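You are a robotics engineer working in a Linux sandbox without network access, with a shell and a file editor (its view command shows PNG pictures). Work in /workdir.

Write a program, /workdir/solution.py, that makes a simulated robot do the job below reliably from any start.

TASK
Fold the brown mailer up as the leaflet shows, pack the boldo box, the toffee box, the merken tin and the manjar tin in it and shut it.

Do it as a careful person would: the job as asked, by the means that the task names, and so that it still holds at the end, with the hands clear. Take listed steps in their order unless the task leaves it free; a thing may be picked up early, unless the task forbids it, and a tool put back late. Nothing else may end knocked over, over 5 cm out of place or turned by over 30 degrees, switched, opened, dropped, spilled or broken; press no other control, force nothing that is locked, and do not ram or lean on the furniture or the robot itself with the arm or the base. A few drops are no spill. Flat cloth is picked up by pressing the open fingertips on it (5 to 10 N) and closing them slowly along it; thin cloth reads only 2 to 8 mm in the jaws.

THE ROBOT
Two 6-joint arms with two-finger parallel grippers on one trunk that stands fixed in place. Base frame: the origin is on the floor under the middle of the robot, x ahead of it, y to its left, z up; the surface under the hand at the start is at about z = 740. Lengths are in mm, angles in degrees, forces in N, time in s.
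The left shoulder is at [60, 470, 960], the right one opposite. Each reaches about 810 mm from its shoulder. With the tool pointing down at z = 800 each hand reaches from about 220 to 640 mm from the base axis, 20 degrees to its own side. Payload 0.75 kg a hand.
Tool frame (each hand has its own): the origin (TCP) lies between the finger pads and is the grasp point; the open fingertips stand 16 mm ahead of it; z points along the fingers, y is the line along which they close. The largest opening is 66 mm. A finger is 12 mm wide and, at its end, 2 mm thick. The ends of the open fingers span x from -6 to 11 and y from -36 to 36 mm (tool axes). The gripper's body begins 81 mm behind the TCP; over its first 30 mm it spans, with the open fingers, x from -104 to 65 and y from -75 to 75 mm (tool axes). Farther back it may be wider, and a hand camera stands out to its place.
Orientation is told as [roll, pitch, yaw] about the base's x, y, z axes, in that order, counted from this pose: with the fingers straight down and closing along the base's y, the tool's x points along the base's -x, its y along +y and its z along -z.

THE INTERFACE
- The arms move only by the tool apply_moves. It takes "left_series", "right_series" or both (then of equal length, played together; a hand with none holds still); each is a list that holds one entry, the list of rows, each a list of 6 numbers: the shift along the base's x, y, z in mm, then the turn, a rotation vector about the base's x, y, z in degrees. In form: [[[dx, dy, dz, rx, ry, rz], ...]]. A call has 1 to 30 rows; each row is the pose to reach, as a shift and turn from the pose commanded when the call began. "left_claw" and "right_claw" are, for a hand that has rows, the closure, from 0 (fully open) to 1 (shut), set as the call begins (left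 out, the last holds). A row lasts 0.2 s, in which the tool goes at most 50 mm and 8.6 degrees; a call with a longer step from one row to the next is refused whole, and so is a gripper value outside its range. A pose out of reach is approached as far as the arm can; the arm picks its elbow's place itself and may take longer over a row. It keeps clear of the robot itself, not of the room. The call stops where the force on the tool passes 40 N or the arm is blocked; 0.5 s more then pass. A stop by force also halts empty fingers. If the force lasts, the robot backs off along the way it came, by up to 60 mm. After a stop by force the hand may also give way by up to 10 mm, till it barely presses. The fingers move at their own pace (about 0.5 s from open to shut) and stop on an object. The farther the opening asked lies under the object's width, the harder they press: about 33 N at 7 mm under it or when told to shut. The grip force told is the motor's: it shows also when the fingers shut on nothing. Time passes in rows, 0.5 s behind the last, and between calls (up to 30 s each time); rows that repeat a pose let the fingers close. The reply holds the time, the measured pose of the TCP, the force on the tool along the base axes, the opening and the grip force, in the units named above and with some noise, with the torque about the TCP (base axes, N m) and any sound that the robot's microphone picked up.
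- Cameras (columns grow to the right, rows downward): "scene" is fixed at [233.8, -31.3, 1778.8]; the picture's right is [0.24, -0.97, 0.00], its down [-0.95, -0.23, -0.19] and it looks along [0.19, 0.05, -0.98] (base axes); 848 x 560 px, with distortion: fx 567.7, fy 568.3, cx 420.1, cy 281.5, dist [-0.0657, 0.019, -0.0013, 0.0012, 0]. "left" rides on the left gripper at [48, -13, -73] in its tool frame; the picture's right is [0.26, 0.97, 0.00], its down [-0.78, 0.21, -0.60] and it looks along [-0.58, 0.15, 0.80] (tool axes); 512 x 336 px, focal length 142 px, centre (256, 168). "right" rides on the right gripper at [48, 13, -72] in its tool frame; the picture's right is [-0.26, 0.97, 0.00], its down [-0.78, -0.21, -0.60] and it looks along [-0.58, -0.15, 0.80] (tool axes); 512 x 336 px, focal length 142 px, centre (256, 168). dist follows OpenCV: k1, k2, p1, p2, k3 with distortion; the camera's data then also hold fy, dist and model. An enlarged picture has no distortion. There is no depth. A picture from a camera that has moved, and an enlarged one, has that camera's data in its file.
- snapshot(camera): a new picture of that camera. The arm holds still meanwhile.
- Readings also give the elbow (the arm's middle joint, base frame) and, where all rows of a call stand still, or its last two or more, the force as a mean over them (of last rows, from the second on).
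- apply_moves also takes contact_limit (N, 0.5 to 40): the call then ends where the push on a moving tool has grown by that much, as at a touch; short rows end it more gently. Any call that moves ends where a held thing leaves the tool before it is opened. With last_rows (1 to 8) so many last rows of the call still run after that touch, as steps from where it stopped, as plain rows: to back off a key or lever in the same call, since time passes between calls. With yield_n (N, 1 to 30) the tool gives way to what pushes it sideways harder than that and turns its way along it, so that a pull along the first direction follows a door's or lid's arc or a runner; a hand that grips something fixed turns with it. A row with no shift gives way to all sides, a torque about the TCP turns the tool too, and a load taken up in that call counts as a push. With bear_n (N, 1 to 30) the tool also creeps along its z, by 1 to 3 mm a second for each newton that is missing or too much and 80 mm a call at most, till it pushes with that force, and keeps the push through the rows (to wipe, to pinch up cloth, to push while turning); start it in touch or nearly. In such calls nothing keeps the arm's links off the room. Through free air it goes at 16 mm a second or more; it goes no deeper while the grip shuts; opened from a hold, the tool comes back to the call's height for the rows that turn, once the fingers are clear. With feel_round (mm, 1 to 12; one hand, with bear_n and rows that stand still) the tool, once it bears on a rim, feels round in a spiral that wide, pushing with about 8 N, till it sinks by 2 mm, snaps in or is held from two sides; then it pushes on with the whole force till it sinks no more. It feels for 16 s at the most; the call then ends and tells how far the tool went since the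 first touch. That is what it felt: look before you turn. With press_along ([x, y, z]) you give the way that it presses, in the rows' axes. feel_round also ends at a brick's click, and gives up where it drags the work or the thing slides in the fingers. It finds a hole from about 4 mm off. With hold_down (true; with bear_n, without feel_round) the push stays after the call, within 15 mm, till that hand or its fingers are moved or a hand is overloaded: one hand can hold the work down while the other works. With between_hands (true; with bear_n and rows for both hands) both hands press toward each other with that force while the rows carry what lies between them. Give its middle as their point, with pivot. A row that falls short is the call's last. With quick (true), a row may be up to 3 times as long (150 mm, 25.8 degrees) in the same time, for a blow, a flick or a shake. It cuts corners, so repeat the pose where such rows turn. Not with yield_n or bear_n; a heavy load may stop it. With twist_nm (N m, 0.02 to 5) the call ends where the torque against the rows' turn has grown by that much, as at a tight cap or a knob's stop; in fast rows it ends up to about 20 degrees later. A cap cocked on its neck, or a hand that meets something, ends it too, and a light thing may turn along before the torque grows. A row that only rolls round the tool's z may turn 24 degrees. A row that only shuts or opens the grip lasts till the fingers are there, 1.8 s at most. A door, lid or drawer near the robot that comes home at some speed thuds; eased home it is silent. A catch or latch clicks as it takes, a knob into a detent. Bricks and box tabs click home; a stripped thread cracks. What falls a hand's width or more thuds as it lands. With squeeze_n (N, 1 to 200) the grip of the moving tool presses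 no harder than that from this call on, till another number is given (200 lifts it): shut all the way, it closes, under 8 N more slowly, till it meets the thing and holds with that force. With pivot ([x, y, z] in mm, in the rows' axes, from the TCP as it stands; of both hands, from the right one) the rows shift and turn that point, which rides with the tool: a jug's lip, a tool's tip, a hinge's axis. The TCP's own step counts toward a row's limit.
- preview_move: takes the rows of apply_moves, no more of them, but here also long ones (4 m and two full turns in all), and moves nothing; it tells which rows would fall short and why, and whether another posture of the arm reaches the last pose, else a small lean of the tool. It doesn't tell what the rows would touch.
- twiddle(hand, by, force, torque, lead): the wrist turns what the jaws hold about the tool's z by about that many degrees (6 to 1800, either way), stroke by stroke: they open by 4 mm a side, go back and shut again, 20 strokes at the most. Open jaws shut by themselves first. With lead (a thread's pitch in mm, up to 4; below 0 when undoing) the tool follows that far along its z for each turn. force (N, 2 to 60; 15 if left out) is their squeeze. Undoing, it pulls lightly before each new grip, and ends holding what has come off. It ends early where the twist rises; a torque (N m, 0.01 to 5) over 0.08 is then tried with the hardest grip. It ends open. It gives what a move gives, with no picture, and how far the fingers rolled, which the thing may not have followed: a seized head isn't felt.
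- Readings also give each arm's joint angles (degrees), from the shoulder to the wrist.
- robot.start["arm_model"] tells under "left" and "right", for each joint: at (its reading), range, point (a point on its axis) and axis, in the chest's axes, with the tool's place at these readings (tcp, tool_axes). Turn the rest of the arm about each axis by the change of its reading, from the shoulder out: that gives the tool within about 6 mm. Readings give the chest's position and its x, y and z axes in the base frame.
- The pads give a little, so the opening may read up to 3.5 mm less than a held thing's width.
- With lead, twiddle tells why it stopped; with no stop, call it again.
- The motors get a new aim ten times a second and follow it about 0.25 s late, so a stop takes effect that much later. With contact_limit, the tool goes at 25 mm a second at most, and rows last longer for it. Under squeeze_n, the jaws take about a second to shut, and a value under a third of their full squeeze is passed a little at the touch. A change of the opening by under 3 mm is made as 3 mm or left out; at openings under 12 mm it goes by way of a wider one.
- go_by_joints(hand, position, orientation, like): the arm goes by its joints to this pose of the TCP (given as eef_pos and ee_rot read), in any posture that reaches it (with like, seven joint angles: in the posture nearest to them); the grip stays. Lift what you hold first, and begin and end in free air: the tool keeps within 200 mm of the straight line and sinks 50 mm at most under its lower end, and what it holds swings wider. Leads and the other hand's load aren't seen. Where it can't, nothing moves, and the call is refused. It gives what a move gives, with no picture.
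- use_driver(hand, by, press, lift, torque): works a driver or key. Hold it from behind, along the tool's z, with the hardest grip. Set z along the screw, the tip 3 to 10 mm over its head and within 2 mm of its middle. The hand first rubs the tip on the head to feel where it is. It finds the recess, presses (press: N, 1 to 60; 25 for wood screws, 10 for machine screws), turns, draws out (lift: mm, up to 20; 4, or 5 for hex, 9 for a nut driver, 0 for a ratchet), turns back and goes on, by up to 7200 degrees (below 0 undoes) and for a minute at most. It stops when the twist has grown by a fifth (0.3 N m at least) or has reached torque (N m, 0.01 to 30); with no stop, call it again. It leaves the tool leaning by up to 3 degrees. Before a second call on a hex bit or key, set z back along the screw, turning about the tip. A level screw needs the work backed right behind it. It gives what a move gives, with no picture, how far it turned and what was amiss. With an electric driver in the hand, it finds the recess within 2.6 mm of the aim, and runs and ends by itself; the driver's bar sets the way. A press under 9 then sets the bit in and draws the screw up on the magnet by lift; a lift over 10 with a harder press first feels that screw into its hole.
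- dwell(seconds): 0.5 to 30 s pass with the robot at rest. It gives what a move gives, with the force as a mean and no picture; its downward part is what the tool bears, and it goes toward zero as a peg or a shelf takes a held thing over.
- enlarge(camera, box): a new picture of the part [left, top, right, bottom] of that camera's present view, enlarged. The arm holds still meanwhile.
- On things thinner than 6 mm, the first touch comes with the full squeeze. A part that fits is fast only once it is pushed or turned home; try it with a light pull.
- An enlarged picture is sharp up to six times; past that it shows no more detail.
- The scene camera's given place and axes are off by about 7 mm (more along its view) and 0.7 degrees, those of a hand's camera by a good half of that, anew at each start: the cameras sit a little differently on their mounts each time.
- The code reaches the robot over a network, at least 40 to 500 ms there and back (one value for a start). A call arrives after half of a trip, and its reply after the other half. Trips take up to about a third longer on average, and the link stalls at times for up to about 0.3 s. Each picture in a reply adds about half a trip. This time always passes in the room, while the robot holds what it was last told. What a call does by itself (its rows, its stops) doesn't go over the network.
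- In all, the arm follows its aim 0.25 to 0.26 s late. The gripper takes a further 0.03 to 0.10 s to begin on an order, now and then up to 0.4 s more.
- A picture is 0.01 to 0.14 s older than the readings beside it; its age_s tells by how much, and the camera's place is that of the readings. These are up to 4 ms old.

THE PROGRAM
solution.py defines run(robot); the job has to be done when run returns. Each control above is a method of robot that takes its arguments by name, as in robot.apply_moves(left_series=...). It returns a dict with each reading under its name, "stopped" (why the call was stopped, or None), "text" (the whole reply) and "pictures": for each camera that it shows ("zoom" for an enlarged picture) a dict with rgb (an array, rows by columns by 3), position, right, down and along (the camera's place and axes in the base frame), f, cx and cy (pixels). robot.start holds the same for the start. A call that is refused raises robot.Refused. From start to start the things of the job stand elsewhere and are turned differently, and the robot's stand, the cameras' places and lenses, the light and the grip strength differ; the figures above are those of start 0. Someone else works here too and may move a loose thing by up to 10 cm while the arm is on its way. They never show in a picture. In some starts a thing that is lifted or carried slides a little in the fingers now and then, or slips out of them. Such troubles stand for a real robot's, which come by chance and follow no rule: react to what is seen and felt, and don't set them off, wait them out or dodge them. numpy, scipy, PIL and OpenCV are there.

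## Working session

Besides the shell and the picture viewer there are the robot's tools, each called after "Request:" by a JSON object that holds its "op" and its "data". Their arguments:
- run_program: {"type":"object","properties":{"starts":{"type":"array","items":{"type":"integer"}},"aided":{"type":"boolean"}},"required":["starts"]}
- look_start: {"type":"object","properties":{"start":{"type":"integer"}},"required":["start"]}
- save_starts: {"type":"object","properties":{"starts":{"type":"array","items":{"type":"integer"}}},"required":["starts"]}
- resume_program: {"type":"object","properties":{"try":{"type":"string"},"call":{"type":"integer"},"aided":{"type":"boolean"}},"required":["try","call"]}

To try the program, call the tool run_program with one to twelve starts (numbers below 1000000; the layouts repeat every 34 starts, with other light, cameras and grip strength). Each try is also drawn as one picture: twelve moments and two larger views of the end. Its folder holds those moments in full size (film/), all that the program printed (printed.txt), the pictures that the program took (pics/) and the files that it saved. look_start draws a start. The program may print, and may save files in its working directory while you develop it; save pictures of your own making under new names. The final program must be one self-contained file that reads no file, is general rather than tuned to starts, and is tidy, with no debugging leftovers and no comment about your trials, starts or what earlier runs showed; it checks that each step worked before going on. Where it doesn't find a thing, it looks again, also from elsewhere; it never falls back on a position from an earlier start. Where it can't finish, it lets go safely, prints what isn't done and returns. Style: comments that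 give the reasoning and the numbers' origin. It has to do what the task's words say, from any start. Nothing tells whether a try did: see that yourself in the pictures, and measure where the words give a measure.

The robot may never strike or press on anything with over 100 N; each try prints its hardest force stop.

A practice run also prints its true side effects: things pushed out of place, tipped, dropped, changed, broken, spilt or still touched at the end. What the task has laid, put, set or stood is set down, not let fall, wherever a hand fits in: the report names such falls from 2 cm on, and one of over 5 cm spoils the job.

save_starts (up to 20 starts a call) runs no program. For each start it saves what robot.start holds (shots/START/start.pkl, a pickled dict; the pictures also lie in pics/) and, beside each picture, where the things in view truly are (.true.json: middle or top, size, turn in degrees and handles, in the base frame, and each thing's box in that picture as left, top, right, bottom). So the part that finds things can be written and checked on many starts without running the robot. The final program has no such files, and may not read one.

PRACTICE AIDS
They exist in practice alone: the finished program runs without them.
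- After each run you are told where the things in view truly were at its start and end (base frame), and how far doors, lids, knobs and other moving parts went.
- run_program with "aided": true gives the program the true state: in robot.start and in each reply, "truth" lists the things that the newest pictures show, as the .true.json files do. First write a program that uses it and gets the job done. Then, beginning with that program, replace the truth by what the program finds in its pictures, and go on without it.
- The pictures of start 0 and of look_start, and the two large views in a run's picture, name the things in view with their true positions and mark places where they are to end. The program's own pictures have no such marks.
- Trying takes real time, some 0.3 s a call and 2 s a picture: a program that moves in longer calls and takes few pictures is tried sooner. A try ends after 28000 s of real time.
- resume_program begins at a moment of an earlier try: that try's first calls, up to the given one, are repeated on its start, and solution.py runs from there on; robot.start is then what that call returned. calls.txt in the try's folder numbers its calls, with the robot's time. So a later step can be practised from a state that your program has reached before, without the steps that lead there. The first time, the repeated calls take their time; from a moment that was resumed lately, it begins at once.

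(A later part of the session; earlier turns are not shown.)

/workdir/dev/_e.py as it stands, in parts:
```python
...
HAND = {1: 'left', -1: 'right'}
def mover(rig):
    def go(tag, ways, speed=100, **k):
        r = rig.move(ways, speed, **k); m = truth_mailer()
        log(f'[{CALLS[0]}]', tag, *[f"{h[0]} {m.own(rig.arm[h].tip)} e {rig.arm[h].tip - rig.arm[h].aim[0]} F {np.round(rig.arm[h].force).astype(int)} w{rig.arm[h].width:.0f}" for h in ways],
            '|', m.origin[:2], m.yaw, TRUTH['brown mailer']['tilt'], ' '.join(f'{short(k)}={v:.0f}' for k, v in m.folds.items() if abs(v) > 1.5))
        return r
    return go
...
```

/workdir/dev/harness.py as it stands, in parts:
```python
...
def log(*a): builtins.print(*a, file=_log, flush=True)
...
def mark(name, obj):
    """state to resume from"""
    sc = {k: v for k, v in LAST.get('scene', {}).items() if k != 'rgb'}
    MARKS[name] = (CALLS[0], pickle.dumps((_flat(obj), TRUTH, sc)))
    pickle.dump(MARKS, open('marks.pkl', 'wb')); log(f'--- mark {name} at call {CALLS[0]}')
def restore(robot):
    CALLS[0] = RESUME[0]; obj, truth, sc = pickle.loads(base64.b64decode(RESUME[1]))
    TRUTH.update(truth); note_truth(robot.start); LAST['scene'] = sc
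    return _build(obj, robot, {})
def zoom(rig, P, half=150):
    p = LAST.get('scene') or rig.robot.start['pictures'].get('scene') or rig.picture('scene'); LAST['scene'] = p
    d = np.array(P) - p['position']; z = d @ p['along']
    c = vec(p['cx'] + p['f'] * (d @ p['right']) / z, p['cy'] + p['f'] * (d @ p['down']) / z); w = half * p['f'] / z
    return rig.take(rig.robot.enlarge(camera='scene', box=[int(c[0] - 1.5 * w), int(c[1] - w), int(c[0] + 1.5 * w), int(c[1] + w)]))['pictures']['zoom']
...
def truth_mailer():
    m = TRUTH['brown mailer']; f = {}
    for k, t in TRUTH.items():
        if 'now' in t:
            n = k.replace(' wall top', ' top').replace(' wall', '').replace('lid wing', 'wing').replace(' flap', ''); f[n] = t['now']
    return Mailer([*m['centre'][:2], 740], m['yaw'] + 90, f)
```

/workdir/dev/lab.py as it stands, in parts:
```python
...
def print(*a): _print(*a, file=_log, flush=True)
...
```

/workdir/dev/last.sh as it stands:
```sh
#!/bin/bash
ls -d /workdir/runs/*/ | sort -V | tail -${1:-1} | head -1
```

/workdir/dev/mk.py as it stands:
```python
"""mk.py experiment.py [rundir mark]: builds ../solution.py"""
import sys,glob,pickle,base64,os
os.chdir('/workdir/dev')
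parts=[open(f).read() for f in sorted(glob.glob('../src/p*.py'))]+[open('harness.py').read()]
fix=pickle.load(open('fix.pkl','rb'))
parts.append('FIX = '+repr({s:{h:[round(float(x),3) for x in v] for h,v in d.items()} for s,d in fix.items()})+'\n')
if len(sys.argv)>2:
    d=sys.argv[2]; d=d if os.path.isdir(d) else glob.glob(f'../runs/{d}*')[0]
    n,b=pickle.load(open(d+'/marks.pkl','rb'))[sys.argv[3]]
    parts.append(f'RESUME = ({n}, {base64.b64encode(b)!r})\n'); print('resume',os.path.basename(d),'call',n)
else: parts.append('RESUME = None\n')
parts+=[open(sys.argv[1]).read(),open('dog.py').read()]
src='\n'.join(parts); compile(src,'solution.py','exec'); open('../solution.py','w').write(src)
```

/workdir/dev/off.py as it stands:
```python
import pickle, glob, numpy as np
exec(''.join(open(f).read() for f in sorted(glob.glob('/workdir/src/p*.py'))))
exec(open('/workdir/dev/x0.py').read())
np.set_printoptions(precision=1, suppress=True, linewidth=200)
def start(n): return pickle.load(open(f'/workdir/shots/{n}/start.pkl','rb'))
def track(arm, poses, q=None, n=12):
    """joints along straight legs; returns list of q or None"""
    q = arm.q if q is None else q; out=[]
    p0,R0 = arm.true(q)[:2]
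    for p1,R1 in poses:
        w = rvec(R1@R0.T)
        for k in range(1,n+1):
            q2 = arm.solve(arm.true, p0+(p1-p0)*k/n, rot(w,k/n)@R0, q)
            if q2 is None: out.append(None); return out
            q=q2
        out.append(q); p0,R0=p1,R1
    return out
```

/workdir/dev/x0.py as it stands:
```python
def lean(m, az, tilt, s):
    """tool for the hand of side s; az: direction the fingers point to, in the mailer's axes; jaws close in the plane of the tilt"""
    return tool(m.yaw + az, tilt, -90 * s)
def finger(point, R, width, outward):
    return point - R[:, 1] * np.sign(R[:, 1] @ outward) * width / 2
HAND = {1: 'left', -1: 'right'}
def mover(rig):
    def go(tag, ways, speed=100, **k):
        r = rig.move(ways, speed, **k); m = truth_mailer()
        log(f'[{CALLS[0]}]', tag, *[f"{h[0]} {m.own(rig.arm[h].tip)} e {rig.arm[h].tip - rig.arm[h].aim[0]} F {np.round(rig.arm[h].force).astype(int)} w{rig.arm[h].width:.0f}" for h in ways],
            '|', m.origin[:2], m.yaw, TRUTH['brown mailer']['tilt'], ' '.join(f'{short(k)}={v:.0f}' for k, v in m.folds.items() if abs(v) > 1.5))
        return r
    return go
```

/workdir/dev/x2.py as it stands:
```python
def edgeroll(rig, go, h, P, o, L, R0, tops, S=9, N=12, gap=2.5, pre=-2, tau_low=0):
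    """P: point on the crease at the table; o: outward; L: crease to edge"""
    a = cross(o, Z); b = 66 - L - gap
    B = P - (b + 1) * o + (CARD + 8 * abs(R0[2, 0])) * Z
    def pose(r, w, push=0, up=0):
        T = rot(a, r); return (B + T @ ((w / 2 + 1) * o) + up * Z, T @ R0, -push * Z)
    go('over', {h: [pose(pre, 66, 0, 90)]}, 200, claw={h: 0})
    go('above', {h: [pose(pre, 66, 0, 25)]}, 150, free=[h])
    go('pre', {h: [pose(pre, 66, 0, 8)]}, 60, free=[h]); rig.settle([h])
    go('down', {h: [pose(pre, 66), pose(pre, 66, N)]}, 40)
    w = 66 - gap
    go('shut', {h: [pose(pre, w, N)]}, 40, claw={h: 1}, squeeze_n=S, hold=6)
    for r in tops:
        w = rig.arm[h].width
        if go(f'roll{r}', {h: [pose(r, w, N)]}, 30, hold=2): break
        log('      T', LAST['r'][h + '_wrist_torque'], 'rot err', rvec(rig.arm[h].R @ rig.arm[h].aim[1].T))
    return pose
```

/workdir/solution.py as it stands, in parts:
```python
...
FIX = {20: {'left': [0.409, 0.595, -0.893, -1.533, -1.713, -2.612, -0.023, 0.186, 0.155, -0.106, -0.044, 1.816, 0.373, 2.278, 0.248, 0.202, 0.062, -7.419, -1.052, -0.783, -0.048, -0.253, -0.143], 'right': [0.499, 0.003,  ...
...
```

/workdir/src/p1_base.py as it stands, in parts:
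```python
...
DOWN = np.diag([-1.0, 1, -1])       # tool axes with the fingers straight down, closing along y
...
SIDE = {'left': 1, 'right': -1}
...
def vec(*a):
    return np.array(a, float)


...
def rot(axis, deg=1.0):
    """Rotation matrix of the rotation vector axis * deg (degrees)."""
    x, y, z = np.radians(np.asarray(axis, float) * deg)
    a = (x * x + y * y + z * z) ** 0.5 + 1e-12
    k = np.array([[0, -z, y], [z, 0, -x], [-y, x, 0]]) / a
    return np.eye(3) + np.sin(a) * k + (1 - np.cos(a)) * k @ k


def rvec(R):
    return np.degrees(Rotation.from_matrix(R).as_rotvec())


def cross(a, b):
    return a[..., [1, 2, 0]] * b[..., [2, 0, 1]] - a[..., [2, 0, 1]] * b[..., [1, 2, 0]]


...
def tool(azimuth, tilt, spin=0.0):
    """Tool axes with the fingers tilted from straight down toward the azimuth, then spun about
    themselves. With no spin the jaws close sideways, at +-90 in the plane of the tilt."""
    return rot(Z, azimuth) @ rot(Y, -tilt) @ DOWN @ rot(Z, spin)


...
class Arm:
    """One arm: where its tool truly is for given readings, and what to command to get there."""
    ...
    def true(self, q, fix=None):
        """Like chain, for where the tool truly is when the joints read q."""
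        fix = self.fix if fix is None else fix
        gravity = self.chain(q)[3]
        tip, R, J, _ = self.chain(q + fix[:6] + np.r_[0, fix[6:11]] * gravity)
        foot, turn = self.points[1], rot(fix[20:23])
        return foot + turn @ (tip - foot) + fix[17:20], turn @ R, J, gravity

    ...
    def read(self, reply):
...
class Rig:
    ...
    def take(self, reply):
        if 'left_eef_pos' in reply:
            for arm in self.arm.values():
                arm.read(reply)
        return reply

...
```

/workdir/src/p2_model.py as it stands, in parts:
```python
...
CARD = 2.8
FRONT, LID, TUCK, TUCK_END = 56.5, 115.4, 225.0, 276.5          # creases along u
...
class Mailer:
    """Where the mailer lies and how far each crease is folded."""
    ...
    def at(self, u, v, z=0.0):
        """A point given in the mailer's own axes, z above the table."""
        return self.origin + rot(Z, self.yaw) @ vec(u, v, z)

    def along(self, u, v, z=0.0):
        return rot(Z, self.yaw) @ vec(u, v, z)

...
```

View /workdir/tmp/hand.png

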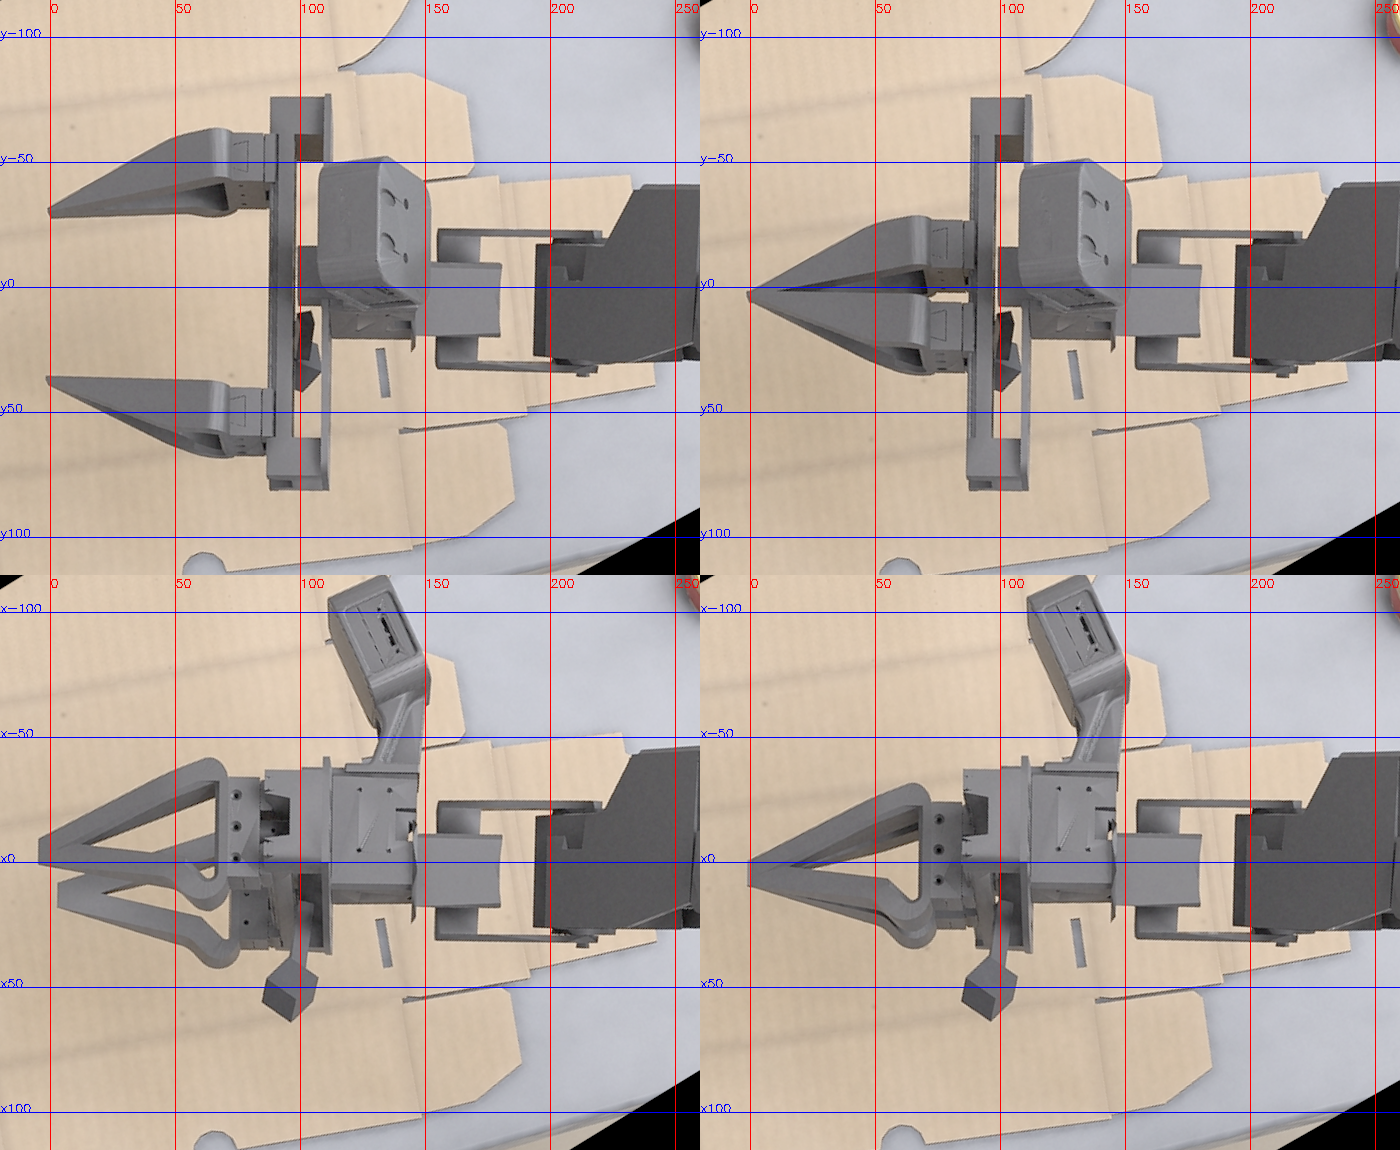

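```bash
cd /workdir/dev
cat > _t.py <<'EOF'
import json
rows=[]
for n in range(34):
    t=json.load(open(f'/workdir/shots/{n}/pics/000_scene.true.json'))
    t=t if isinstance(t,list) else t.get('things',t)
    d={x['name']:x for x in t}
    m=d['brown mailer']; rows.append((m['centre'][0],n,m['centre'][1],m['yaw']+90,[tuple(int(a) for a in d[k]['centre'][:2]) if k in d else None for k in('boldo box','toffee box','merken tin','manjar tin')]))
for r in sorted(rows): print(int(r[0]),'n',r[1],'y',int(r[2]),'yaw',int(r[3]),*r[4])
print(list(d))
EOF
timeout 60 python3 _t.py
cat > e15.py <<'EOF'
LIMIT = 400
@guarded
def run(robot):
    rig = restore(robot); go = mover(rig); a = rig.arm['right']
    go('away', {'left': [(vec(330, 400, 940), DOWN)]}, 200)
    for name, R in (('rail along x', tool(0, 0, -90)), ('cube to robot', DOWN)):
      for y in (-120,):
        for z in (745, 770, 800, 830, 860, 900):
            go('at', {'right': [(vec(300, y, max(z, 790)), R)]}, 200, free=True)
            rows = [[-dx, 0, z - max(z, 790), 0, 0, 0] for dx in range(0, 200, 8)]
            r = robot._r.preview_move(right_series=[rows])
            log(name, y, z, r['text'][:330].replace('\n', ' / '))
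EOF
cat x0.py x1.py x2.py e15.py > _e.py; python3 mk.py _e.py 028 park
```

```text
233 n 27 y 42 yaw 2 (526, 301) (397, 347) (406, -156) (557, -126)
243 n 12 y -43 yaw -23 (482, 114) (432, 291) (563, -426) (476, -268)
244 n 31 y -64 yaw -1 (412, 409) (428, 292) (404, -356) (507, -235)
260 n 8 y 106 yaw -19 (420, 282) (504, 256) (377, -177) (544, -110)
270 n 6 y 22 yaw 13 (429, 362) (470, 234) (499, -197) (456, -286)
271 n 9 y 31 yaw 10 (298, 351) (465, 261) (411, -192) (486, -163)
276 n 30 y -87 yaw -17 (488, 300) (520, 184) (427, -469) (360, -358)
282 n 5 y 135 yaw -18 (504, 330) (590, 232) (277, -277) (467, -241)
283 n 32 y 16 yaw 4 (555, 277) (338, 295) (544, -257) (434, -216)
284 n 25 y -40 yaw -6 (346, 418) (502, 173) (400, -322) (491, -224)
285 n 24 y 55 yaw -5 (410, 296) (626, 300) (410, -136) (459, -279)
288 n 2 y 151 yaw -17 (510, 290) (547, 485) (442, -199) (521, -90)
291 n 18 y 43 yaw -13 (465, 224) (329, 349) (583, -188) (405, -208)
301 n 3 y 95 yaw -19 (537, 434) (406, 459) (555, -187) (338, -149)
304 n 4 y -147 yaw -28 (534, 96) (410, 175) (347, -405) (540, -354)
309 n 7 y -96 yaw 3 (482, 172) (318, 315) (538, -390) (548, -212)
313 n 20 y 2 yaw 0 (413, 261) (558, 157) (308, -301) (527, -396)
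313 n 21 y 46 yaw 26 (422, 344) (598, 285) (279, -195) (440, -180)
323 n 17 y 120 yaw -22 (545, 337) (393, 392) (335, -331) (310, -199)
326 n 16 y 84 yaw -18 (416, 470) (502, 244) (403, -215) (573, -221)
327 n 13 y 55 yaw -13 (488, 275) (586, 220) (309, -247) (425, -197)
332 n 28 y 84 yaw 11 (467, 410) (468, 322) (422, -382) (646, -150)
333 n 1 y -65 yaw 9 (368, 284) (501, 174) (282, -374) (609, -241)
333 n 14 y 17 yaw -14 (327, 416) (390, 308) (424, -280) (530, -280)
333 n 29 y 8 yaw -28 (367, 314) (540, 295) (611, -229) (433, -289)
335 n 33 y 77 yaw 11 (306, 412) (574, 447) (528, -107) (512, -264)
344 n 15 y 85 yaw -15 (422, 418) (595, 272) (436, -213) (558, -184)
347 n 0 y 40 yaw -36 (343, 378) (577, 122) (473, -253) (618, -209)
357 n 26 y -134 yaw -26 (329, 123) (536, 183) (711, -334) (495, -454)
358 n 23 y -11 yaw -6 (606, 305) (384, 352) (440, -312) (524, -247)
359 n 19 y -94 yaw 30 (315, 292) (426, 164) (311, -391) (578, -286)
362 n 10 y -86 yaw 30 (335, 170) (419, 192) (310, -313) (546, -286)
362 n 22 y 36 yaw 18 (689, 359) (518, 340) (613, -116) (405, -237)
384 n 11 y 99 yaw 23 (527, 422) (656, 379) (498, -167) (478, -317)
['brown mailer', 'boldo box', 'brown mailer inside', 'toffee box', 'merken tin', 'manjar tin', 'brown mailer right outer wall', 'brown mailer right wall top', 'brown mailer right inner wall', 'brown mailer right front ear', 'brown mailer right back ear', 'brown mailer front wall', 'brown mailer back wall', 'brown mailer right lid wing', 'brown mailer left inner wall', 'brown mailer left wall top']
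resume 028_start23 call 2
```

Request:
{"op": "resume_program", "data": {"try": "028_start23", "call": 2, "aided": true}}

```text
start 23: the program ran to its end; ended at 26 s after 25 calls; force stops 0; side effects: none; picture: runs/038_start23/film.png
truly, at the start (base frame, mm): brown mailer middle [358.0, -11.0, 741.0], turned -96.0 degrees; boldo box middle [606.0, 305.0, 755.0], turned 84.0 degrees; brown mailer inside top [362.0, -12.0, 743.0], turned -96.0 degrees; toffee box middle [384.0, 352.0, 751.0], turned 166.0 degrees; merken tin middle [440.0, -312.0, 755.0], turned -35.0 degrees; manjar tin middle [524.0, -247.0, 755.0], turned -176.0 degrees; brown mailer left inner wall middle [379.0, 186.0, 741.0], turned to 0.0 degrees (shut 90.0, open 0.0); brown mailer right outer wall middle [343.0, -143.0, 741.0], turned to -0.0 degrees (shut 90.0, open 0.0); brown mailer left wall top middle [376.0, 154.0, 741.0], turned to 0.0 degrees (shut 90.0, open 0.0); brown mailer right wall top middle [340.0, -176.0, 741.0], turned to 0.0 degrees (shut 90.0, open 0.0); brown mailer right front ear middle [260.0, -126.0, 741.0], turned to -0.0 degrees (shut 90.0, open 0.0); brown mailer left outer wall middle [372.0, 121.0, 741.0], turned to -0.0 degrees (shut 90.0, open 0.0); brown mailer right inner wall middle [336.0, -208.0, 741.0], turned to 0.0 degrees (shut 90.0, open 0.0); brown mailer right back ear middle [428.0, -145.0, 741.0], turned to 0.0 degrees (shut 90.0, open 0.0); brown mailer left front ear middle [287.0, 122.0, 741.0], turned to -0.0 degrees (shut 90.0, open 0.0); brown mailer left back ear middle [455.0, 104.0, 741.0], turned to 0.0 degrees (shut 90.0, open 0.0)
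truly, at the end (base frame, mm): brown mailer middle [358.0, -11.0, 741.0], turned -96.0 degrees; boldo box middle [606.0, 305.0, 755.0], turned 84.0 degrees; brown mailer inside top [362.0, -12.0, 743.0], turned -96.0 degrees; toffee box middle [384.0, 352.0, 751.0], turned 166.0 degrees; merken tin middle [440.0, -312.0, 755.0], turned -35.0 degrees; manjar tin middle [524.0, -247.0, 755.0], turned -176.0 degrees; brown mailer right outer wall middle [343.0, -143.0, 741.0], turned to -0.0 degrees (shut 90.0, open 0.0); brown mailer right front ear middle [260.0, -126.0, 741.0], turned to -0.0 degrees (shut 90.0, open 0.0); brown mailer right wall top middle [340.0, -176.0, 741.0], turned to 0.0 degrees (shut 90.0, open 0.0); brown mailer right inner wall middle [336.0, -208.0, 741.0], turned to 0.0 degrees (shut 90.0, open 0.0); brown mailer front wall middle [272.0, -2.0, 741.0], turned to 0.0 degrees (shut 90.0, open 0.0); brown mailer right back ear middle [428.0, -145.0, 741.0], turned to 0.0 degrees (shut 90.0, open 0.0); brown mailer back wall middle [443.0, -21.0, 741.0], turned to -0.0 degrees (shut 90.0, open 0.0); brown mailer right lid wing middle [516.0, -143.0, 741.0], turned to 0.0 degrees (shut 90.0, open 0.0); brown mailer lid middle [527.0, -30.0, 741.0], turned to -0.0 degrees (shut 90.0, open 0.0); brown mailer left front ear middle [287.0, 122.0, 741.0], turned to -0.0 degrees (shut 90.0, open 0.0)
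truly, parts that move: brown mailer left inner wall turns from 90 (shut) to 0 (open) degrees: 0 at the start, 0 to 0 on the way, 0 at the end; brown mailer right outer wall turns from 90 (shut) to 0 (open) degrees: -0 at the start, -0 to -0 on the way, -0 at the end; brown mailer left wall top turns from 90 (shut) to 0 (open) degrees: 0 at the start, 0 to 0 on the way, 0 at the end; brown mailer right wall top turns from 90 (shut) to 0 (open) degrees: 0 at the start, 0 to 0 on the way, 0 at the end; brown mailer right front ear turns from 90 (shut) to 0 (open) degrees: -0 at the start, -0 to -0 on the way, -0 at the end; brown mailer left outer wall turns from 90 (shut) to 0 (open) degrees: -0 at the start, -0 to -0 on the way, -0 at the end; brown mailer right inner wall turns from 90 (shut) to 0 (open) degrees: 0 at the start, 0 to 0 on the way, 0 at the end; brown mailer right back ear turns from 90 (shut) to 0 (open) degrees: 0 at the start, 0 to 0 on the way, 0 at the end
```

```bash
cd /workdir; cat $(dev/last.sh)/log.txt | grep -v '^\[' | cut -c1-360
```

```text
rail along x -120 745 right hand would fall short: row 11, 12, 13, 14, 15, 16, 17, 18, 19, 20, 21, 22, 23, 24, 25 (row 11: the arm would meet the robot's body; short by 5.0 mm and 0.0 degrees; no clear posture reaches the last pose from here)
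rail along x -120 770 right hand would fall short: row 11, 12, 13, 14, 15, 16, 17, 18, 19, 20, 21, 22, 23, 24, 25 (row 11: the arm would meet the robot's body; short by 5.0 mm and 0.0 degrees; no clear posture reaches the last pose from here)
rail along x -120 800 right hand would fall short: row 13, 14, 15, 16, 17, 18, 19, 20, 21, 22, 23, 24, 25 (row 13: the arm would meet the robot's body; short by 4.0 mm and 0.0 degrees; no clear posture reaches the last pose from here)
rail along x -120 830 every row is in reach
rail along x -120 860 every row is in reach
rail along x -120 900 every row is in reach
cube to robot -120 745 right hand would fall short: row 11, 12, 13, 14, 15, 16, 17, 18, 19, 20, 21, 22, 23, 24, 25 (row 11: the arm would meet the robot's body; short by 10.0 mm and 0.0 degrees; no clear posture reaches the last pose from here)
cube to robot -120 770 right hand would fall short: row 15, 16, 17, 18, 19, 20, 21, 22, 23, 24, 25 (row 15: the arm would meet the robot's body; short by 6.0 mm and 0.0 degrees; no clear posture reaches the last pose from here)
cube to robot -120 800 right hand would fall short: row 17, 18, 19, 20, 21, 22, 23, 24, 25 (row 17: the arm would meet the robot's body; short by 5.0 mm and 0.0 degrees; no clear posture reaches the last pose from here)
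cube to robot -120 830 every row is in reach
cube to robot -120 860 every row is in reach
cube to robot -120 900 every row is in reach
```

```bash
cd /workdir/dev
cat > x2.py <<'EOF'
def edgeroll(rig, go, h, P, o, L, R0, th0, tops, S=15, N=16, b=5, wait=0, back=None):
    """P: point on the crease at the table; o: outward; L: crease to edge"""
    a = cross(o, Z); c, n = np.cos(np.radians(th0)), np.sin(np.radians(th0))
    edge = L * c + 1.4 * n; w0 = min(66, edge + b + 3.5 + 8 * n); pre = -2 if th0 < 5 else 0
    B = P - (b + 1) * o + (CARD + 7 * abs(R0[2, 0])) * Z
    def pose(r, w, push=0, up=0, slip=0):
        T = rot(a, r); return (B + slip * o + T @ ((w / 2 + 1) * o + up * Z), T @ R0, -push * Z)
    go('over', {h: [pose(pre, w0, 0, 90)]}, 200, claw={h: 1 - w0 / 66}, squeeze_n=200)
    go('above', {h: [pose(pre, w0, 0, 20 + L * n)]}, 150, free=[h])
    go('pre', {h: [pose(pre, w0, 0, 8)]}, 60, free=[h])
    go('down', {h: [pose(pre, w0), pose(pre, w0, N)]}, 40)
    w = edge + b
    go('shut', {h: [pose(pre, w, N)]}, 40, claw={h: 1}, squeeze_n=S, hold=6)
    for r in tops:
        w = rig.arm[h].width; slip = np.clip(edge + b - w, 0, b)
        if go(f'roll{r}', {h: [pose(x, w, N, 0, slip) for x in np.linspace(pre, r, 5)[1:]]}, 60): break
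        pre = r
        log('      T', LAST['r'][h + '_wrist_torque'], 'rot err', rvec(rig.arm[h].R @ rig.arm[h].aim[1].T))
    if wait: rig.take(rig.robot.dwell(seconds=wait)); go('held', {h: [(None, None, -N * Z)]})
    if back is not None:
        w = rig.arm[h].width; slip = np.clip(edge + b - w, 0, b)
        go('back', {h: [pose(x, w, N, 0, slip) for x in np.linspace(pre, back, 5)[1:]] + [pose(back, w, 4, 0, slip)]}, 60)
        w1 = min(66, w + 14)
        go('open', {h: [pose(back, w1, 0, 2, slip)]}, 60, claw={h: 1 - w1 / 66}, hold=3)
        go('up', {h: [pose(back, w1, 0, 70, slip)]}, 100)
    return pose
EOF
cat > e13.py <<'EOF'
LIMIT = 700
@guarded
def run(robot):
    rig = restore(robot); go = mover(rig); m = truth_mailer()
    s = -1; W = HAND[s]
    go('away', {'left': [(vec(330, 400, 940), DOWN)]}, 200)
    edgeroll(rig, go, W, m.at(FRONT, 111 * s), m.along(1, 0), 55.4, tool(m.yaw, 0, 90 * s), 0, (15, 30, 45, 55), wait=15, back=28)
    mark('b1', rig); m = truth_mailer()
    zoom(rig, m.at(0, 0, 50), 200)
    edgeroll(rig, go, W, m.at(FRONT, 122 * s), m.along(1, 0), 54.7, tool(m.yaw, 0, 90 * s), m.folds['back'], (15, 30, 45, 55), wait=15, back=15)
    mark('b2', rig)
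    zoom(rig, m.at(0, 0, 50), 200)
EOF
cat x0.py x1.py x2.py e13.py > _e.py; python3 mk.py _e.py 028 park
```

```text
resume 028_start23 call 2
```

Request:
{"op": "resume_program", "data": {"try": "028_start23", "call": 2, "aided": true}}

```text
start 23: the program ran to its end; ended at 85 s after 31 calls; force stops 1, the hardest at 40 N; side effects: parcel right back ear is still touched; parcel right side is still touched; picture: runs/039_start23/film.png
truly, at the start (base frame, mm): brown mailer middle [358.0, -11.0, 741.0], turned -96.0 degrees; boldo box middle [606.0, 305.0, 755.0], turned 84.0 degrees; brown mailer inside top [362.0, -12.0, 743.0], turned -96.0 degrees; toffee box middle [384.0, 352.0, 751.0], turned 166.0 degrees; merken tin middle [440.0, -312.0, 755.0], turned -35.0 degrees; manjar tin middle [524.0, -247.0, 755.0], turned -176.0 degrees; brown mailer left inner wall middle [379.0, 186.0, 741.0], turned to 0.0 degrees (shut 90.0, open 0.0); brown mailer right outer wall middle [343.0, -143.0, 741.0], turned to -0.0 degrees (shut 90.0, open 0.0); brown mailer left wall top middle [376.0, 154.0, 741.0], turned to 0.0 degrees (shut 90.0, open 0.0); brown mailer right wall top middle [340.0, -176.0, 741.0], turned to 0.0 degrees (shut 90.0, open 0.0); brown mailer right front ear middle [260.0, -126.0, 741.0], turned to -0.0 degrees (shut 90.0, open 0.0); brown mailer left outer wall middle [372.0, 121.0, 741.0], turned to -0.0 degrees (shut 90.0, open 0.0); brown mailer right inner wall middle [336.0, -208.0, 741.0], turned to 0.0 degrees (shut 90.0, open 0.0); brown mailer right back ear middle [428.0, -145.0, 741.0], turned to 0.0 degrees (shut 90.0, open 0.0); brown mailer left front ear middle [287.0, 122.0, 741.0],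 turned to -0.0 degrees (shut 90.0, open 0.0); brown mailer left back ear middle [455.0, 104.0, 741.0], turned to 0.0 degrees (shut 90.0, open 0.0)
truly, at the end (base frame, mm): brown mailer middle [322.0, -7.0, 794.0], turned -101.0 degrees; boldo box middle [606.0, 305.0, 755.0], turned 84.0 degrees; brown mailer inside top [326.0, -7.0, 795.0], turned -101.0 degrees; toffee box middle [384.0, 352.0, 751.0], turned 166.0 degrees; merken tin middle [440.0, -312.0, 755.0], turned -35.0 degrees; manjar tin middle [524.0, -247.0, 755.0], turned -176.0 degrees; brown mailer right back ear middle [381.0, -142.0, 818.0], turned to -0.4 degrees (shut 90.0, open 0.0); brown mailer right lid wing middle [466.0, -143.0, 837.0], turned to -0.2 degrees (shut 90.0, open 0.0); brown mailer right outer wall middle [298.0, -135.0, 819.0], turned to -5.0 degrees (shut 90.0, open 0.0); brown mailer right wall top middle [291.0, -167.0, 823.0], turned to 0.8 degrees (shut 90.0, open 0.0); brown mailer right inner wall middle [285.0, -198.0, 828.0], turned to 0.1 degrees (shut 90.0, open 0.0); brown mailer back wall middle [405.0, -23.0, 792.0], turned to 24.8 degrees (shut 90.0, open 0.0); brown mailer lid middle [486.0, -33.0, 813.0], turned to -0.0 degrees (shut 90.0, open 0.0); brown mailer right front ear middle [218.0, -108.0, 835.0], turned to 0.2 degrees (shut 90.0, open 0.0); brown mailer tuck flap middle [564.0, -43.0, 833.0], turned to 0.0 degrees (shut 90.0, open 0.0); brown mailer front wall middle [240.0, 12.0, 809.0], turned to 0.1 degrees (shut 90.0, open 0.0)
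truly, parts that move: brown mailer left inner wall turns from 90 (shut) to 0 (open) degrees: 0 at the start, 0 to 0 on the way, 0 at the end; brown mailer right outer wall turns from 90 (shut) to 0 (open) degrees: -0 at the start, -5.1 to 0.2 on the way, -5 at the end; brown mailer left wall top turns from 90 (shut) to 0 (open) degrees: 0 at the start, 0 to 0 on the way, 0 at the end; brown mailer right wall top turns from 90 (shut) to 0 (open) degrees: 0 at the start, 0 to 0.8 on the way, 0.8 at the end; brown mailer right front ear turns from 90 (shut) to 0 (open) degrees: -0 at the start, -0 to 0.2 on the way, 0.2 at the end; brown mailer left outer wall turns from 90 (shut) to 0 (open) degrees: -0 at the start, -0 to -0 on the way, -0 at the end; brown mailer right inner wall turns from 90 (shut) to 0 (open) degrees: 0 at the start, 0 to 0.1 on the way, 0.1 at the end; brown mailer right back ear turns from 90 (shut) to 0 (open) degrees: 0 at the start, -3.7 to 0 on the way, -0.4 at the end
```

```bash
cd /workdir; cat $(dev/last.sh)/log.txt | cut -c1-200
```

```text
[3] away l [-70.  408.2 198.8] e [ 1.   2.3 -1.2] F [10 -2 -1] w66 | [358. -11.] -6.0 0 
[4] over r [  85.8 -109.6   90.3] e [-0.6  1.5 -1.3] F [-12 -10  -1] w66 | [358. -11.] -6.0 0 
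[5] above r [  83.  -110.5   20. ] e [-1.1  0.7 -1.6] F [2 2 4] w66 | [358. -11.] -6.0 0 
[6] pre r [  83.7 -110.8   10.1] e [-0.   0.2  0.4] F [2 1 5] w66 | [358. -11.] -6.0 0 
[7] down r [  83.  -110.5    2.3] e [-0.3  0.5  0.6] F [-9 -8 20] w66 | [358. -11.] -6.0 0 
[8] shut r [  91.5 -109.4    3.3] e [3.8 0.2 1.6] F [-1 -2  7] w42 | [354. -10.] -7.0 0 b=2
[9] roll15 r [  85.8 -110.2    3.7] e [-2.9 -0.1 -4.8] F [9 9 0] w0 | [346. -11.] -6.0 0 
      T [-0.11, 0.13, -0.13] rot err [0.3 0.6 0.1]
[10] roll30 r [  85.7 -110.1    4.4] e [ 6.1 -4.7  1.1] F [ 2  0 19] w0 | [339. -11.] -8.0 0 
      T [-0.03, -0.01, -0.26] rot err [ 0.7 -0.  -0.8]
[11] roll45 r [  85.6 -109.4    4.8] e [ 6.2 -3.9  1.3] F [ 5  3 16] w0 | [339. -11.] -8.0 0 
      T [0.18, 0.14, -0.05] rot err [ 0.3 -0.1 -0.3]
   ![12] stops so far: 1, the hardest at 40 N / stopped in row 4 (right hand): the force on the tool passed its limit at 40 N (the readings are from after the stop); the commanded pose is now the meas
[12] roll55 r [  84.7 -106.3   12.9] e [0. 0. 0.] F [0 2 1] w0 | [339. -11.] -8.0 0 
   ![13] stops so far: 1, the hardest at 40 N
   ![14] stops so far: 1, the hardest at 40 N
[14] held r [  85.3 -105.9   14.7] e [0.6 0.3 1.7] F [ -6 -11  31] w0 | [339. -11.] -8.0 0 
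   ![15] stops so far: 1, the hardest at 40 N
[15] back r [  82.5 -107.6    4.9] e [4.2 1.2 1.7] F [ 0 -1 -2] w0 | [340.  -8.] -8.0 0 
   ![16] stops so far: 1, the hardest at 40 N
[16] open r [  88.6 -107.     8.9] e [4.1 2.6 0.6] F [-2 -2 -6] w14 | [339.  -7.] -8.0 0 
   ![17] stops so far: 1, the hardest at 40 N
[17] up r [  53.2 -109.7   67. ] e [ 0.5  1.5 -1.3] F [ 7 10 -7] w14 | [339.  -7.] -8.0 0 
--- mark b1 at call 17
   ![19] stops so far: 1, the hardest at 40 N
[19] over r [  89.7 -120.7   89.5] e [ 3.6  0.8 -2.1] F [-10  -8   2] w63 | [339.  -7.] -8.0 0 
   ![20] stops so far: 1, the hardest at 40 N
[20] above r [  86.8 -119.3   19.8] e [ 3.4  2.3 -1.9] F [1 2 4] w63 | [339.  -7.] -8.0 0 
   ![21] stops so far: 1, the hardest at 40 N
[21] pre r [  82.4 -121.5   11.6] e [-0.9  0.6  1.9] F [2 2 4] w63 | [339.  -7.] -8.0 0 
   ![22] stops so far: 1, the hardest at 40 N
[22] down r [  83.1 -123.6    2.3] e [-0.2 -1.5  0.6] F [-3 -2 22] w63 | [339.  -7.] -8.0 0 
   ![23] stops so far: 1, the hardest at 40 N
[23] shut r [  85.3 -122.5    1.5] e [ 0.9 -2.  -0.2] F [8 7 5] w51 | [336.  -8.] -8.0 0 
   ![24] stops so far: 1, the hardest at 40 N
[24] roll15 r [  84.4 -122.5    8.7] e [ 0.1 -1.9 -1. ] F [6 6 5] w51 | [336.  -8.] -8.0 0 b=15
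      T [0.09, 0.54, -0.16] rot err [ 0.6  0.2 -0.9]
   ![25] stops so far: 1, the hardest at 40 N
[25] roll30 r [  81.9 -121.9   15.8] e [ 0.4 -1.4 -0.2] F [8 8 5] w51 | [336.  -8.] -8.0 0 b=30 Rbear=-2
      T [-0.07, 0.5, -0.19] rot err [ 1.4  0.4 -0.4]
   ![26] stops so far: 1, the hardest at 40 N
[26] roll45 r [  77.9 -121.3   21.9] e [ 0.8 -0.8  0.5] F [ 1  1 22] w51 | [336.  -8.] -8.0 0 b=45 Rbear=-3
      T [0.44, 0.83, 0.07] rot err [ 1.4  0.1 -0. ]
   ![27] stops so far: 1, the hardest at 40 N
[27] roll55 r [  74.2 -121.    25.6] e [ 0.7 -0.5  1.2] F [ 0  4 21] w51 | [336.  -8.] -8.0 0 b=55 Rbear=-4
      T [0.05, 0.78, -0.25] rot err [ 1.2 -0.3  0.1]
   ![28] stops so far: 1, the hardest at 40 N
   ![29] stops so far: 1, the hardest at 40 N
[29] held r [  74.  -121.    25.6] e [ 0.5 -0.5  1.2] F [ 2  3 19] w51 | [336.  -8.] -8.0 0 b=56 Rbear=-4
   ![30] stops so far: 1, the hardest at 40 N
[30] back r [  84.5 -121.1   10.1] e [ 0.6 -0.6  0.4] F [ 2  3 -5] w51 | [336.  -8.] -8.0 10 b=25 Rbear=-2
   ![31] stops so far: 1, the hardest at 40 N
[31] open r [  90.4 -122.1   14.1] e [-0.5  1.7  0.7] F [-1 -1 -6] w65 | [333.  -6.] -7.0 7 b=25 Rbear=-3 Rout=-2
   ![32] stops so far: 1, the hardest at 40 N
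[32] up r [  91.4 -118.1   76.9] e [-1.8 -2.9 -2.2] F [ 8 10 -6] w65 | [322.  -7.] -11.0 14 b=25 Rout=-5
--- mark b2 at call 32
```

```bash
cd /workdir/dev; cat > x2.py <<'EOF'
def edgeroll(rig, go, h, P, o, L, R0, th0, tops, S=15, N=16, b=5, wait=0, release=True):
    """P: point on the crease at the table; o: outward; L: crease to edge"""
    a = cross(o, Z); c, n = np.cos(np.radians(th0)), np.sin(np.radians(th0))
    edge = L * c + 1.4 * n; w0 = min(66, edge + b + 3.5 + 8 * n); pre = -3.5 if th0 < 5 else 0
    B = P - (b + 1) * o + (CARD + 7 * abs(R0[2, 0]) + (1.2 if pre else 0)) * Z
    def pose(r, w, push=0, up=0, slip=0):
        T = rot(a, r); return (B + slip * o + T @ ((w / 2 + 1) * o + up * Z), T @ R0, -push * Z)
    go('over', {h: [pose(pre, w0, 0, 90)]}, 200, claw={h: 1 - w0 / 66}, squeeze_n=200)
    go('above', {h: [pose(pre, w0, 0, 20 + L * n)]}, 150, free=[h])
    go('pre', {h: [pose(pre, w0, 0, 8)]}, 60, free=[h])
    go('down', {h: [pose(pre, w0), pose(pre, w0, N)]}, 40)
    w = edge + b - 2
    go('shut', {h: [pose(pre, w, N, 0, 1)]}, 40, claw={h: 1 - (edge - 7) / 66}, squeeze_n=S, hold=5)
    if pre: B = B - 1.2 * Z
    for r in tops:
        w = rig.arm[h].width + 2; slip = np.clip(edge + b - w, 0, b)
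        if go(f'roll{r}', {h: [pose(x, w, N, 0, slip) for x in np.linspace(pre, r, 5)[1:]]}, 60): break
        pre = r
        log('      T', LAST['r'][h + '_wrist_torque'], 'rot err', rvec(rig.arm[h].R @ rig.arm[h].aim[1].T))
    if wait: go('held', {h: [(None, None, -N * Z)]}, hold=int(wait * 5) - 1)
    if release:
        back = (0.57 if wait else 0.5) * (th0 + pre) - th0 + 2
        w = rig.arm[h].width + 2; slip = np.clip(edge + b - w, 0, b)
        go('back', {h: [pose(x, w, N, 0, slip) for x in np.linspace(pre, back, 5)[1:]] + [pose(back, w, 6, 0, slip)]}, 60)
        w1 = min(66, w + 8)
        go('open', {h: [pose(back, w1, 0, 1, slip - 2)]}, 60, claw={h: 1 - w1 / 66}, hold=3)
        go('up', {h: [pose(back, w1, 0, 70, slip - 2)]}, 100)
    return pose
def faceroll(rig, go, h, P, o, R0, th0, top, r=14, N=12, wait=0):
    a = cross(o, Z); H = P + 1.4 * Z
    def pose(th, r, push=0, R=None):
        T = rot(a, th - 90); return (H + T @ (r * Z), T @ R0, -push * Z)
    return pose
EOF
cat > e16.py <<'EOF'
LIMIT = 700
@guarded
def run(robot):
    rig = restore(robot); go = mover(rig); m = truth_mailer()
    s = -1; W = HAND[s]
    go('away', {'left': [(vec(330, 400, 940), DOWN)]}, 200)
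    for k in range(3):
        m = truth_mailer()
        edgeroll(rig, go, W, m.at(-FRONT, 60 * s), m.along(-1, 0), 57.5, tool(m.yaw, 0, 90 * s), m.folds['front'], (20, 40, 54), wait=6)
        mark(f'f{k}', rig)
    zoom(rig, m.at(0, 0, 50), 200)
EOF
cat x0.py x1.py x2.py e16.py > _e.py; python3 mk.py _e.py 028 park
sed -i "s/extra = \[l for l in r\['text'\].split('\\\\n') if l and not l.startswith(('t:',/extra = [l for l in r['text'].split('\\\\n') if l and not l.startswith(('t:', 'stops so far',/" harness.py; grep -n 'extra = ' harness.py | cut -c1-150
```

```text
resume 028_start23 call 2
27:            extra = [l for l in r['text'].split('\n') if l and not l.startswith(('t:', 'stops so far', 'left_', 'right_', 'chest', 'left joints', '
```

Request:
{"op": "resume_program", "data": {"try": "028_start23", "call": 2, "aided": true}}

```text
start 23: the program ran to its end; ended at 17 s after 8 calls; force stops 0; side effects: parcel front is still touched; picture: runs/040_start23/film.png
truly, at the start (base frame, mm): brown mailer middle [358.0, -11.0, 741.0], turned -96.0 degrees; boldo box middle [606.0, 305.0, 755.0], turned 84.0 degrees; brown mailer inside top [362.0, -12.0, 743.0], turned -96.0 degrees; toffee box middle [384.0, 352.0, 751.0], turned 166.0 degrees; merken tin middle [440.0, -312.0, 755.0], turned -35.0 degrees; manjar tin middle [524.0, -247.0, 755.0], turned -176.0 degrees; brown mailer left inner wall middle [379.0, 186.0, 741.0], turned to 0.0 degrees (shut 90.0, open 0.0); brown mailer right outer wall middle [343.0, -143.0, 741.0], turned to -0.0 degrees (shut 90.0, open 0.0); brown mailer left wall top middle [376.0, 154.0, 741.0], turned to 0.0 degrees (shut 90.0, open 0.0); brown mailer right wall top middle [340.0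, -176.0, 741.0], turned to 0.0 degrees (shut 90.0, open 0.0); brown mailer right front ear middle [260.0, -126.0, 741.0], turned to -0.0 degrees (shut 90.0, open 0.0); brown mailer left outer wall middle [372.0, 121.0, 741.0], turned to -0.0 degrees (shut 90.0, open 0.0); brown mailer right inner wall middle [336.0, -208.0, 741.0], turned to 0.0 degrees (shut 90.0, open 0.0); brown mailer right back ear middle [428.0, -145.0, 741.0], turned to 0.0 degrees (shut 90.0, open 0.0); brown mailer left front ear middle [287.0, 122.0, 741.0], turned to -0.0 degrees (shut 90.0, open 0.0); brown mailer left back ear middle [455.0, 104.0, 741.0], turned to 0.0 degrees (shut 90.0, open 0.0)
truly, at the end (base frame, mm): brown mailer middle [358.0, -10.0, 741.0], turned -97.0 degrees; boldo box middle [606.0, 305.0, 755.0], turned 84.0 degrees; brown mailer inside top [362.0, -11.0, 743.0], turned -97.0 degrees; toffee box middle [384.0, 352.0, 751.0], turned 166.0 degrees; merken tin middle [440.0, -312.0, 755.0], turned -35.0 degrees; manjar tin middle [524.0, -247.0, 755.0], turned -176.0 degrees; brown mailer front wall middle [281.0, -1.0, 761.0], turned to 42.5 degrees (shut 90.0, open 0.0); brown mailer right front ear middle [267.0, -125.0, 761.0], turned to 0.1 degrees (shut 90.0, open 0.0); brown mailer right outer wall middle [343.0, -142.0, 742.0], turned to 0.1 degrees (shut 90.0, open 0.0); brown mailer right wall top middle [339.0, -175.0, 742.0], turned to -0.0 degrees (shut 90.0, open 0.0); brown mailer right inner wall middle [335.0, -207.0, 742.0], turned to -0.0 degrees (shut 90.0, open 0.0); brown mailer back wall middle [444.0, -20.0, 741.0], turned to -0.0 degrees (shut 90.0, open 0.0); brown mailer right back ear middle [428.0, -144.0, 742.0], turned to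 0.0 degrees (shut 90.0, open 0.0); brown mailer left front ear middle [296.0, 123.0, 761.0], turned to 0.1 degrees (shut 90.0, open 0.0); brown mailer left outer wall middle [374.0, 122.0, 742.0], turned to 0.3 degrees (shut 90.0, open 0.0); brown mailer left wall top middle [378.0, 155.0, 742.0], turned to -0.0 degrees (shut 90.0, open 0.0)
truly, parts that move: brown mailer left inner wall turns from 90 (shut) to 0 (open) degrees: 0 at the start, 0 to 0 on the way, 0 at the end; brown mailer right outer wall turns from 90 (shut) to 0 (open) degrees: -0 at the start, -0 to 0.1 on the way, 0.1 at the end; brown mailer left wall top turns from 90 (shut) to 0 (open) degrees: 0 at the start, 0 to 0 on the way, -0 at the end; brown mailer right wall top turns from 90 (shut) to 0 (open) degrees: 0 at the start, 0 to 0 on the way, -0 at the end; brown mailer right front ear turns from 90 (shut) to 0 (open) degrees: -0 at the start, -0 to 0.1 on the way, 0.1 at the end; brown mailer left outer wall turns from 90 (shut) to 0 (open) degrees: -0 at the start, -0 to 0.3 on the way, 0.3 at the end; brown mailer right inner wall turns from 90 (shut) to 0 (open) degrees: 0 at the start, 0 to 0 on the way, -0 at the end; brown mailer right back ear turns from 90 (shut) to 0 (open) degrees: 0 at the start, 0 to 0 on the way, 0 at the end
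EXC ows = self.plan(ways, speed)
  File "solution.py", line 228, in plan
    raise Failed(f'the {h} hand cannot reach {np.round(pose[0])}')
<run_path>.Failed: the right hand cannot reach [279. -63. 766.]
```

```bash
cd /workdir; cat $(dev/last.sh)/log.txt | grep -v 'stops so far: [0-9]*, the hardest at [0-9]* N$' | cut -c1-200
```

```text
[3] away l [-70.  408.2 198.8] e [ 1.   2.3 -1.2] F [10 -2 -1] w66 | [358. -11.] -6.0 0 
[4] over r [-90.3 -58.5  90.9] e [-0.2  1.5 -0.8] F [ -5 -11   0] w66 | [358. -11.] -6.0 0 
[5] above r [-87.  -59.2  20.6] e [-1.2  0.9 -1.3] F [1 2 4] w66 | [358. -11.] -6.0 0 
[6] pre r [-83.1 -60.5   9.7] e [ 1.7 -0.7 -0.2] F [2 2 5] w66 | [358. -11.] -6.0 0 
[7] down r [-84.2 -60.5   2.3] e [ 0.2 -0.5  0.4] F [ 1  1 21] w66 | [358. -11.] -6.0 0 
[8] shut r [-87.6 -60.9   2. ] e [-5.8  2.3 -0.1] F [-2  0 12] w55 | [358. -10.] -7.0 0 
[9] roll20 r [-85.  -60.7  13.6] e [-2.7  2.1  0.7] F [ -8 -11  17] w55 | [358. -10.] -7.0 0 f=22
      T [0.12, -0.9, 0.05] rot err [-0.1 -0.7  0.7]
[10] roll40 r [-79.3 -60.8  23.1] e [-2.3  1.8  1.5] F [-10 -12  19] w54 | [358. -10.] -7.0 0 f=42
      T [0.13, -0.75, 0.02] rot err [ 0.1 -0.5  0.8]
   ~^^^^^^^^^^^^^^^
  File "solution.py", line 526, in run
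    edgeroll(rig, go, W, m.at(-FRONT, 60 * s), m.along(-1, 0), 57.5, tool(m.yaw, 0, 90 * s), m.folds['front'], (20, 40, 54), wait=6)
    ~~~~~~~~^^^^^^^^^^^^^^^^^^^^^^^^^^^^^^^^^^^^^^^^^^^^^^^^^^^^^^^^^^^^^^^^^^^^^^^^^^^^^^^^^^^^^^^^^^^^^^^^^^^^^^^^^^^^^^^^^^^^^^^^
  File "solution.py", line 501, in edgeroll
    if go(f'roll{r}', {h: [pose(x, w, N, 0, slip) for x in np.linspace(pre, r, 5)[1:]]}, 60): break
       ~~^^^^^^^^^^^^^^^^^^^^^^^^^^^^^^^^^^^^^^^^^^^^^^^^^^^^^^^^^^^^^^^^^^^^^^^^^^^^^^^^^^^
  File "solution.py", line 447, in go
    r = rig.move(ways, speed, **k); m = truth_mailer()
  File "solution.py", line 237, in move
    rows = self.plan(ways, speed)
  File "solution.py", line 228, in plan
    raise Failed(f'the {h} hand cannot reach {np.round(pose[0])}')
<run_path>.Failed: the right hand cannot reach [279. -63. 766.]
```

```bash
cd /workdir/dev; cat > _t.py <<'EOF'
exec(open('off.py').read())
st = start(23); FIX = pickle.load(open('fix.pkl','rb'))
for hand, s in SIDE.items():
    arm = Arm(hand, st); arm.fix = np.array(FIX[23][hand]); print(hand, arm.range.T, arm.fix[:6])
    for x0, yaw in ((358, -7), (320, 0)):
      m = Mailer([x0, -10, 740], yaw)
      for v, tau in ((60, 0), (85, 0), (60, 15), (85, 15)):
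            o = m.along(-1, 0); R0 = rot(m.along(1, 0), -s * tau) @ tool(yaw, 0, 90 * s); P = m.at(-FRONT, s * v, 3); a = np.cross(o, Z)
            qs = track(arm, [(P + 100 * Z, R0)] + [(P + rot(a, r) @ (27 * o), rot(a, r) @ R0) for r in (0, 45, 55)])
            print(x0, v, tau, *[None if q is None else np.round(q).astype(int) for q in qs[1:]])
EOF
timeout 100 python3 _t.py
```

```text
left [[-175. -104.    2. -175. -105. -175.]
 [ 175.   70.  178.  175.  126.  175.]] [ 0.2  0.7 -0.4 -0.8 -0.2  5.5]
358 60 0 [ 62  40  90   1  50 -41] [ 48  65  47  30 103 -57] [ 47  77  28  37 117 -52]
358 85 0 [ 60  37  96   2  47 -43] [ 46  61  56  28  99 -61] [ 45  70  42  34 112 -58]
358 60 15 [ 57  34 103  20  32 -60] [ 44  57  66  40  87 -65] [ 43  65  55  44  99 -61]
358 85 15 [ 55  32 108  22  31 -65] [ 42  54  72  39  86 -68] [ 40  62  62  42  97 -65]
320 60 0 [ 67  38  93   2  48 -29] [ 51  57  65  35  90 -54] [ 49  64  56  40 101 -54]
320 85 0 [ 66  35 100   2  45 -30] [ 50  53  72  34  88 -58] [ 47  60  64  39  98 -58]
320 60 15 [ 64  32 107  16  28 -44] [ 48  50  81  46  76 -64] [ 45  56  74  50  86 -63]
320 85 15 [ 63  30 113  18  25 -48] [ 46  47  87  45  75 -67] [ 43  53  80  49  85 -66]
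right [[-175. -104.    2. -175. -105. -175.]
 [ 175.   70.  178.  175.  126.  175.]] [-0.4  1.  -1.4  1.6 -4.2  0.4]
358 60 0 [ 62  41  89  -2  54 -22] [ 46  60  60  33  96 -46] [ 44  67  50  39 106 -46]
358 85 0 [ 61  37  96  -2  51 -23] [ 45  56  68  32  93 -50] [ 43  62  60  37 103 -50]
358 60 15 [ 59  34 104  11  33 -35] [ 43  52  78  44  80 -56] [ 41  58  71  48  90 -55]
358 85 15 [ 58  32 110  13  30 -38] [ 41  49  84  43  79 -60] [ 39  55  77  47  89 -59]
320 60 0 [ 65  37  96  -2  51 -26] [ 49  57  66  31  95 -51] [ 47  64  56  36 105 -50]
320 85 0 [ 64  34 103  -2  48 -27] [ 48  53  73  30  92 -54] [ 45  60  65  34 103 -54]
320 60 15 [ 62  32 110  14  31 -43] [ 46  50  82  42  81 -60] [ 43  56  74  45  91 -59]
320 85 15 [ 60  29 115  17  29 -47] [ 43  47  88  41  80 -64] [ 41  54  80  44  90 -62]
```

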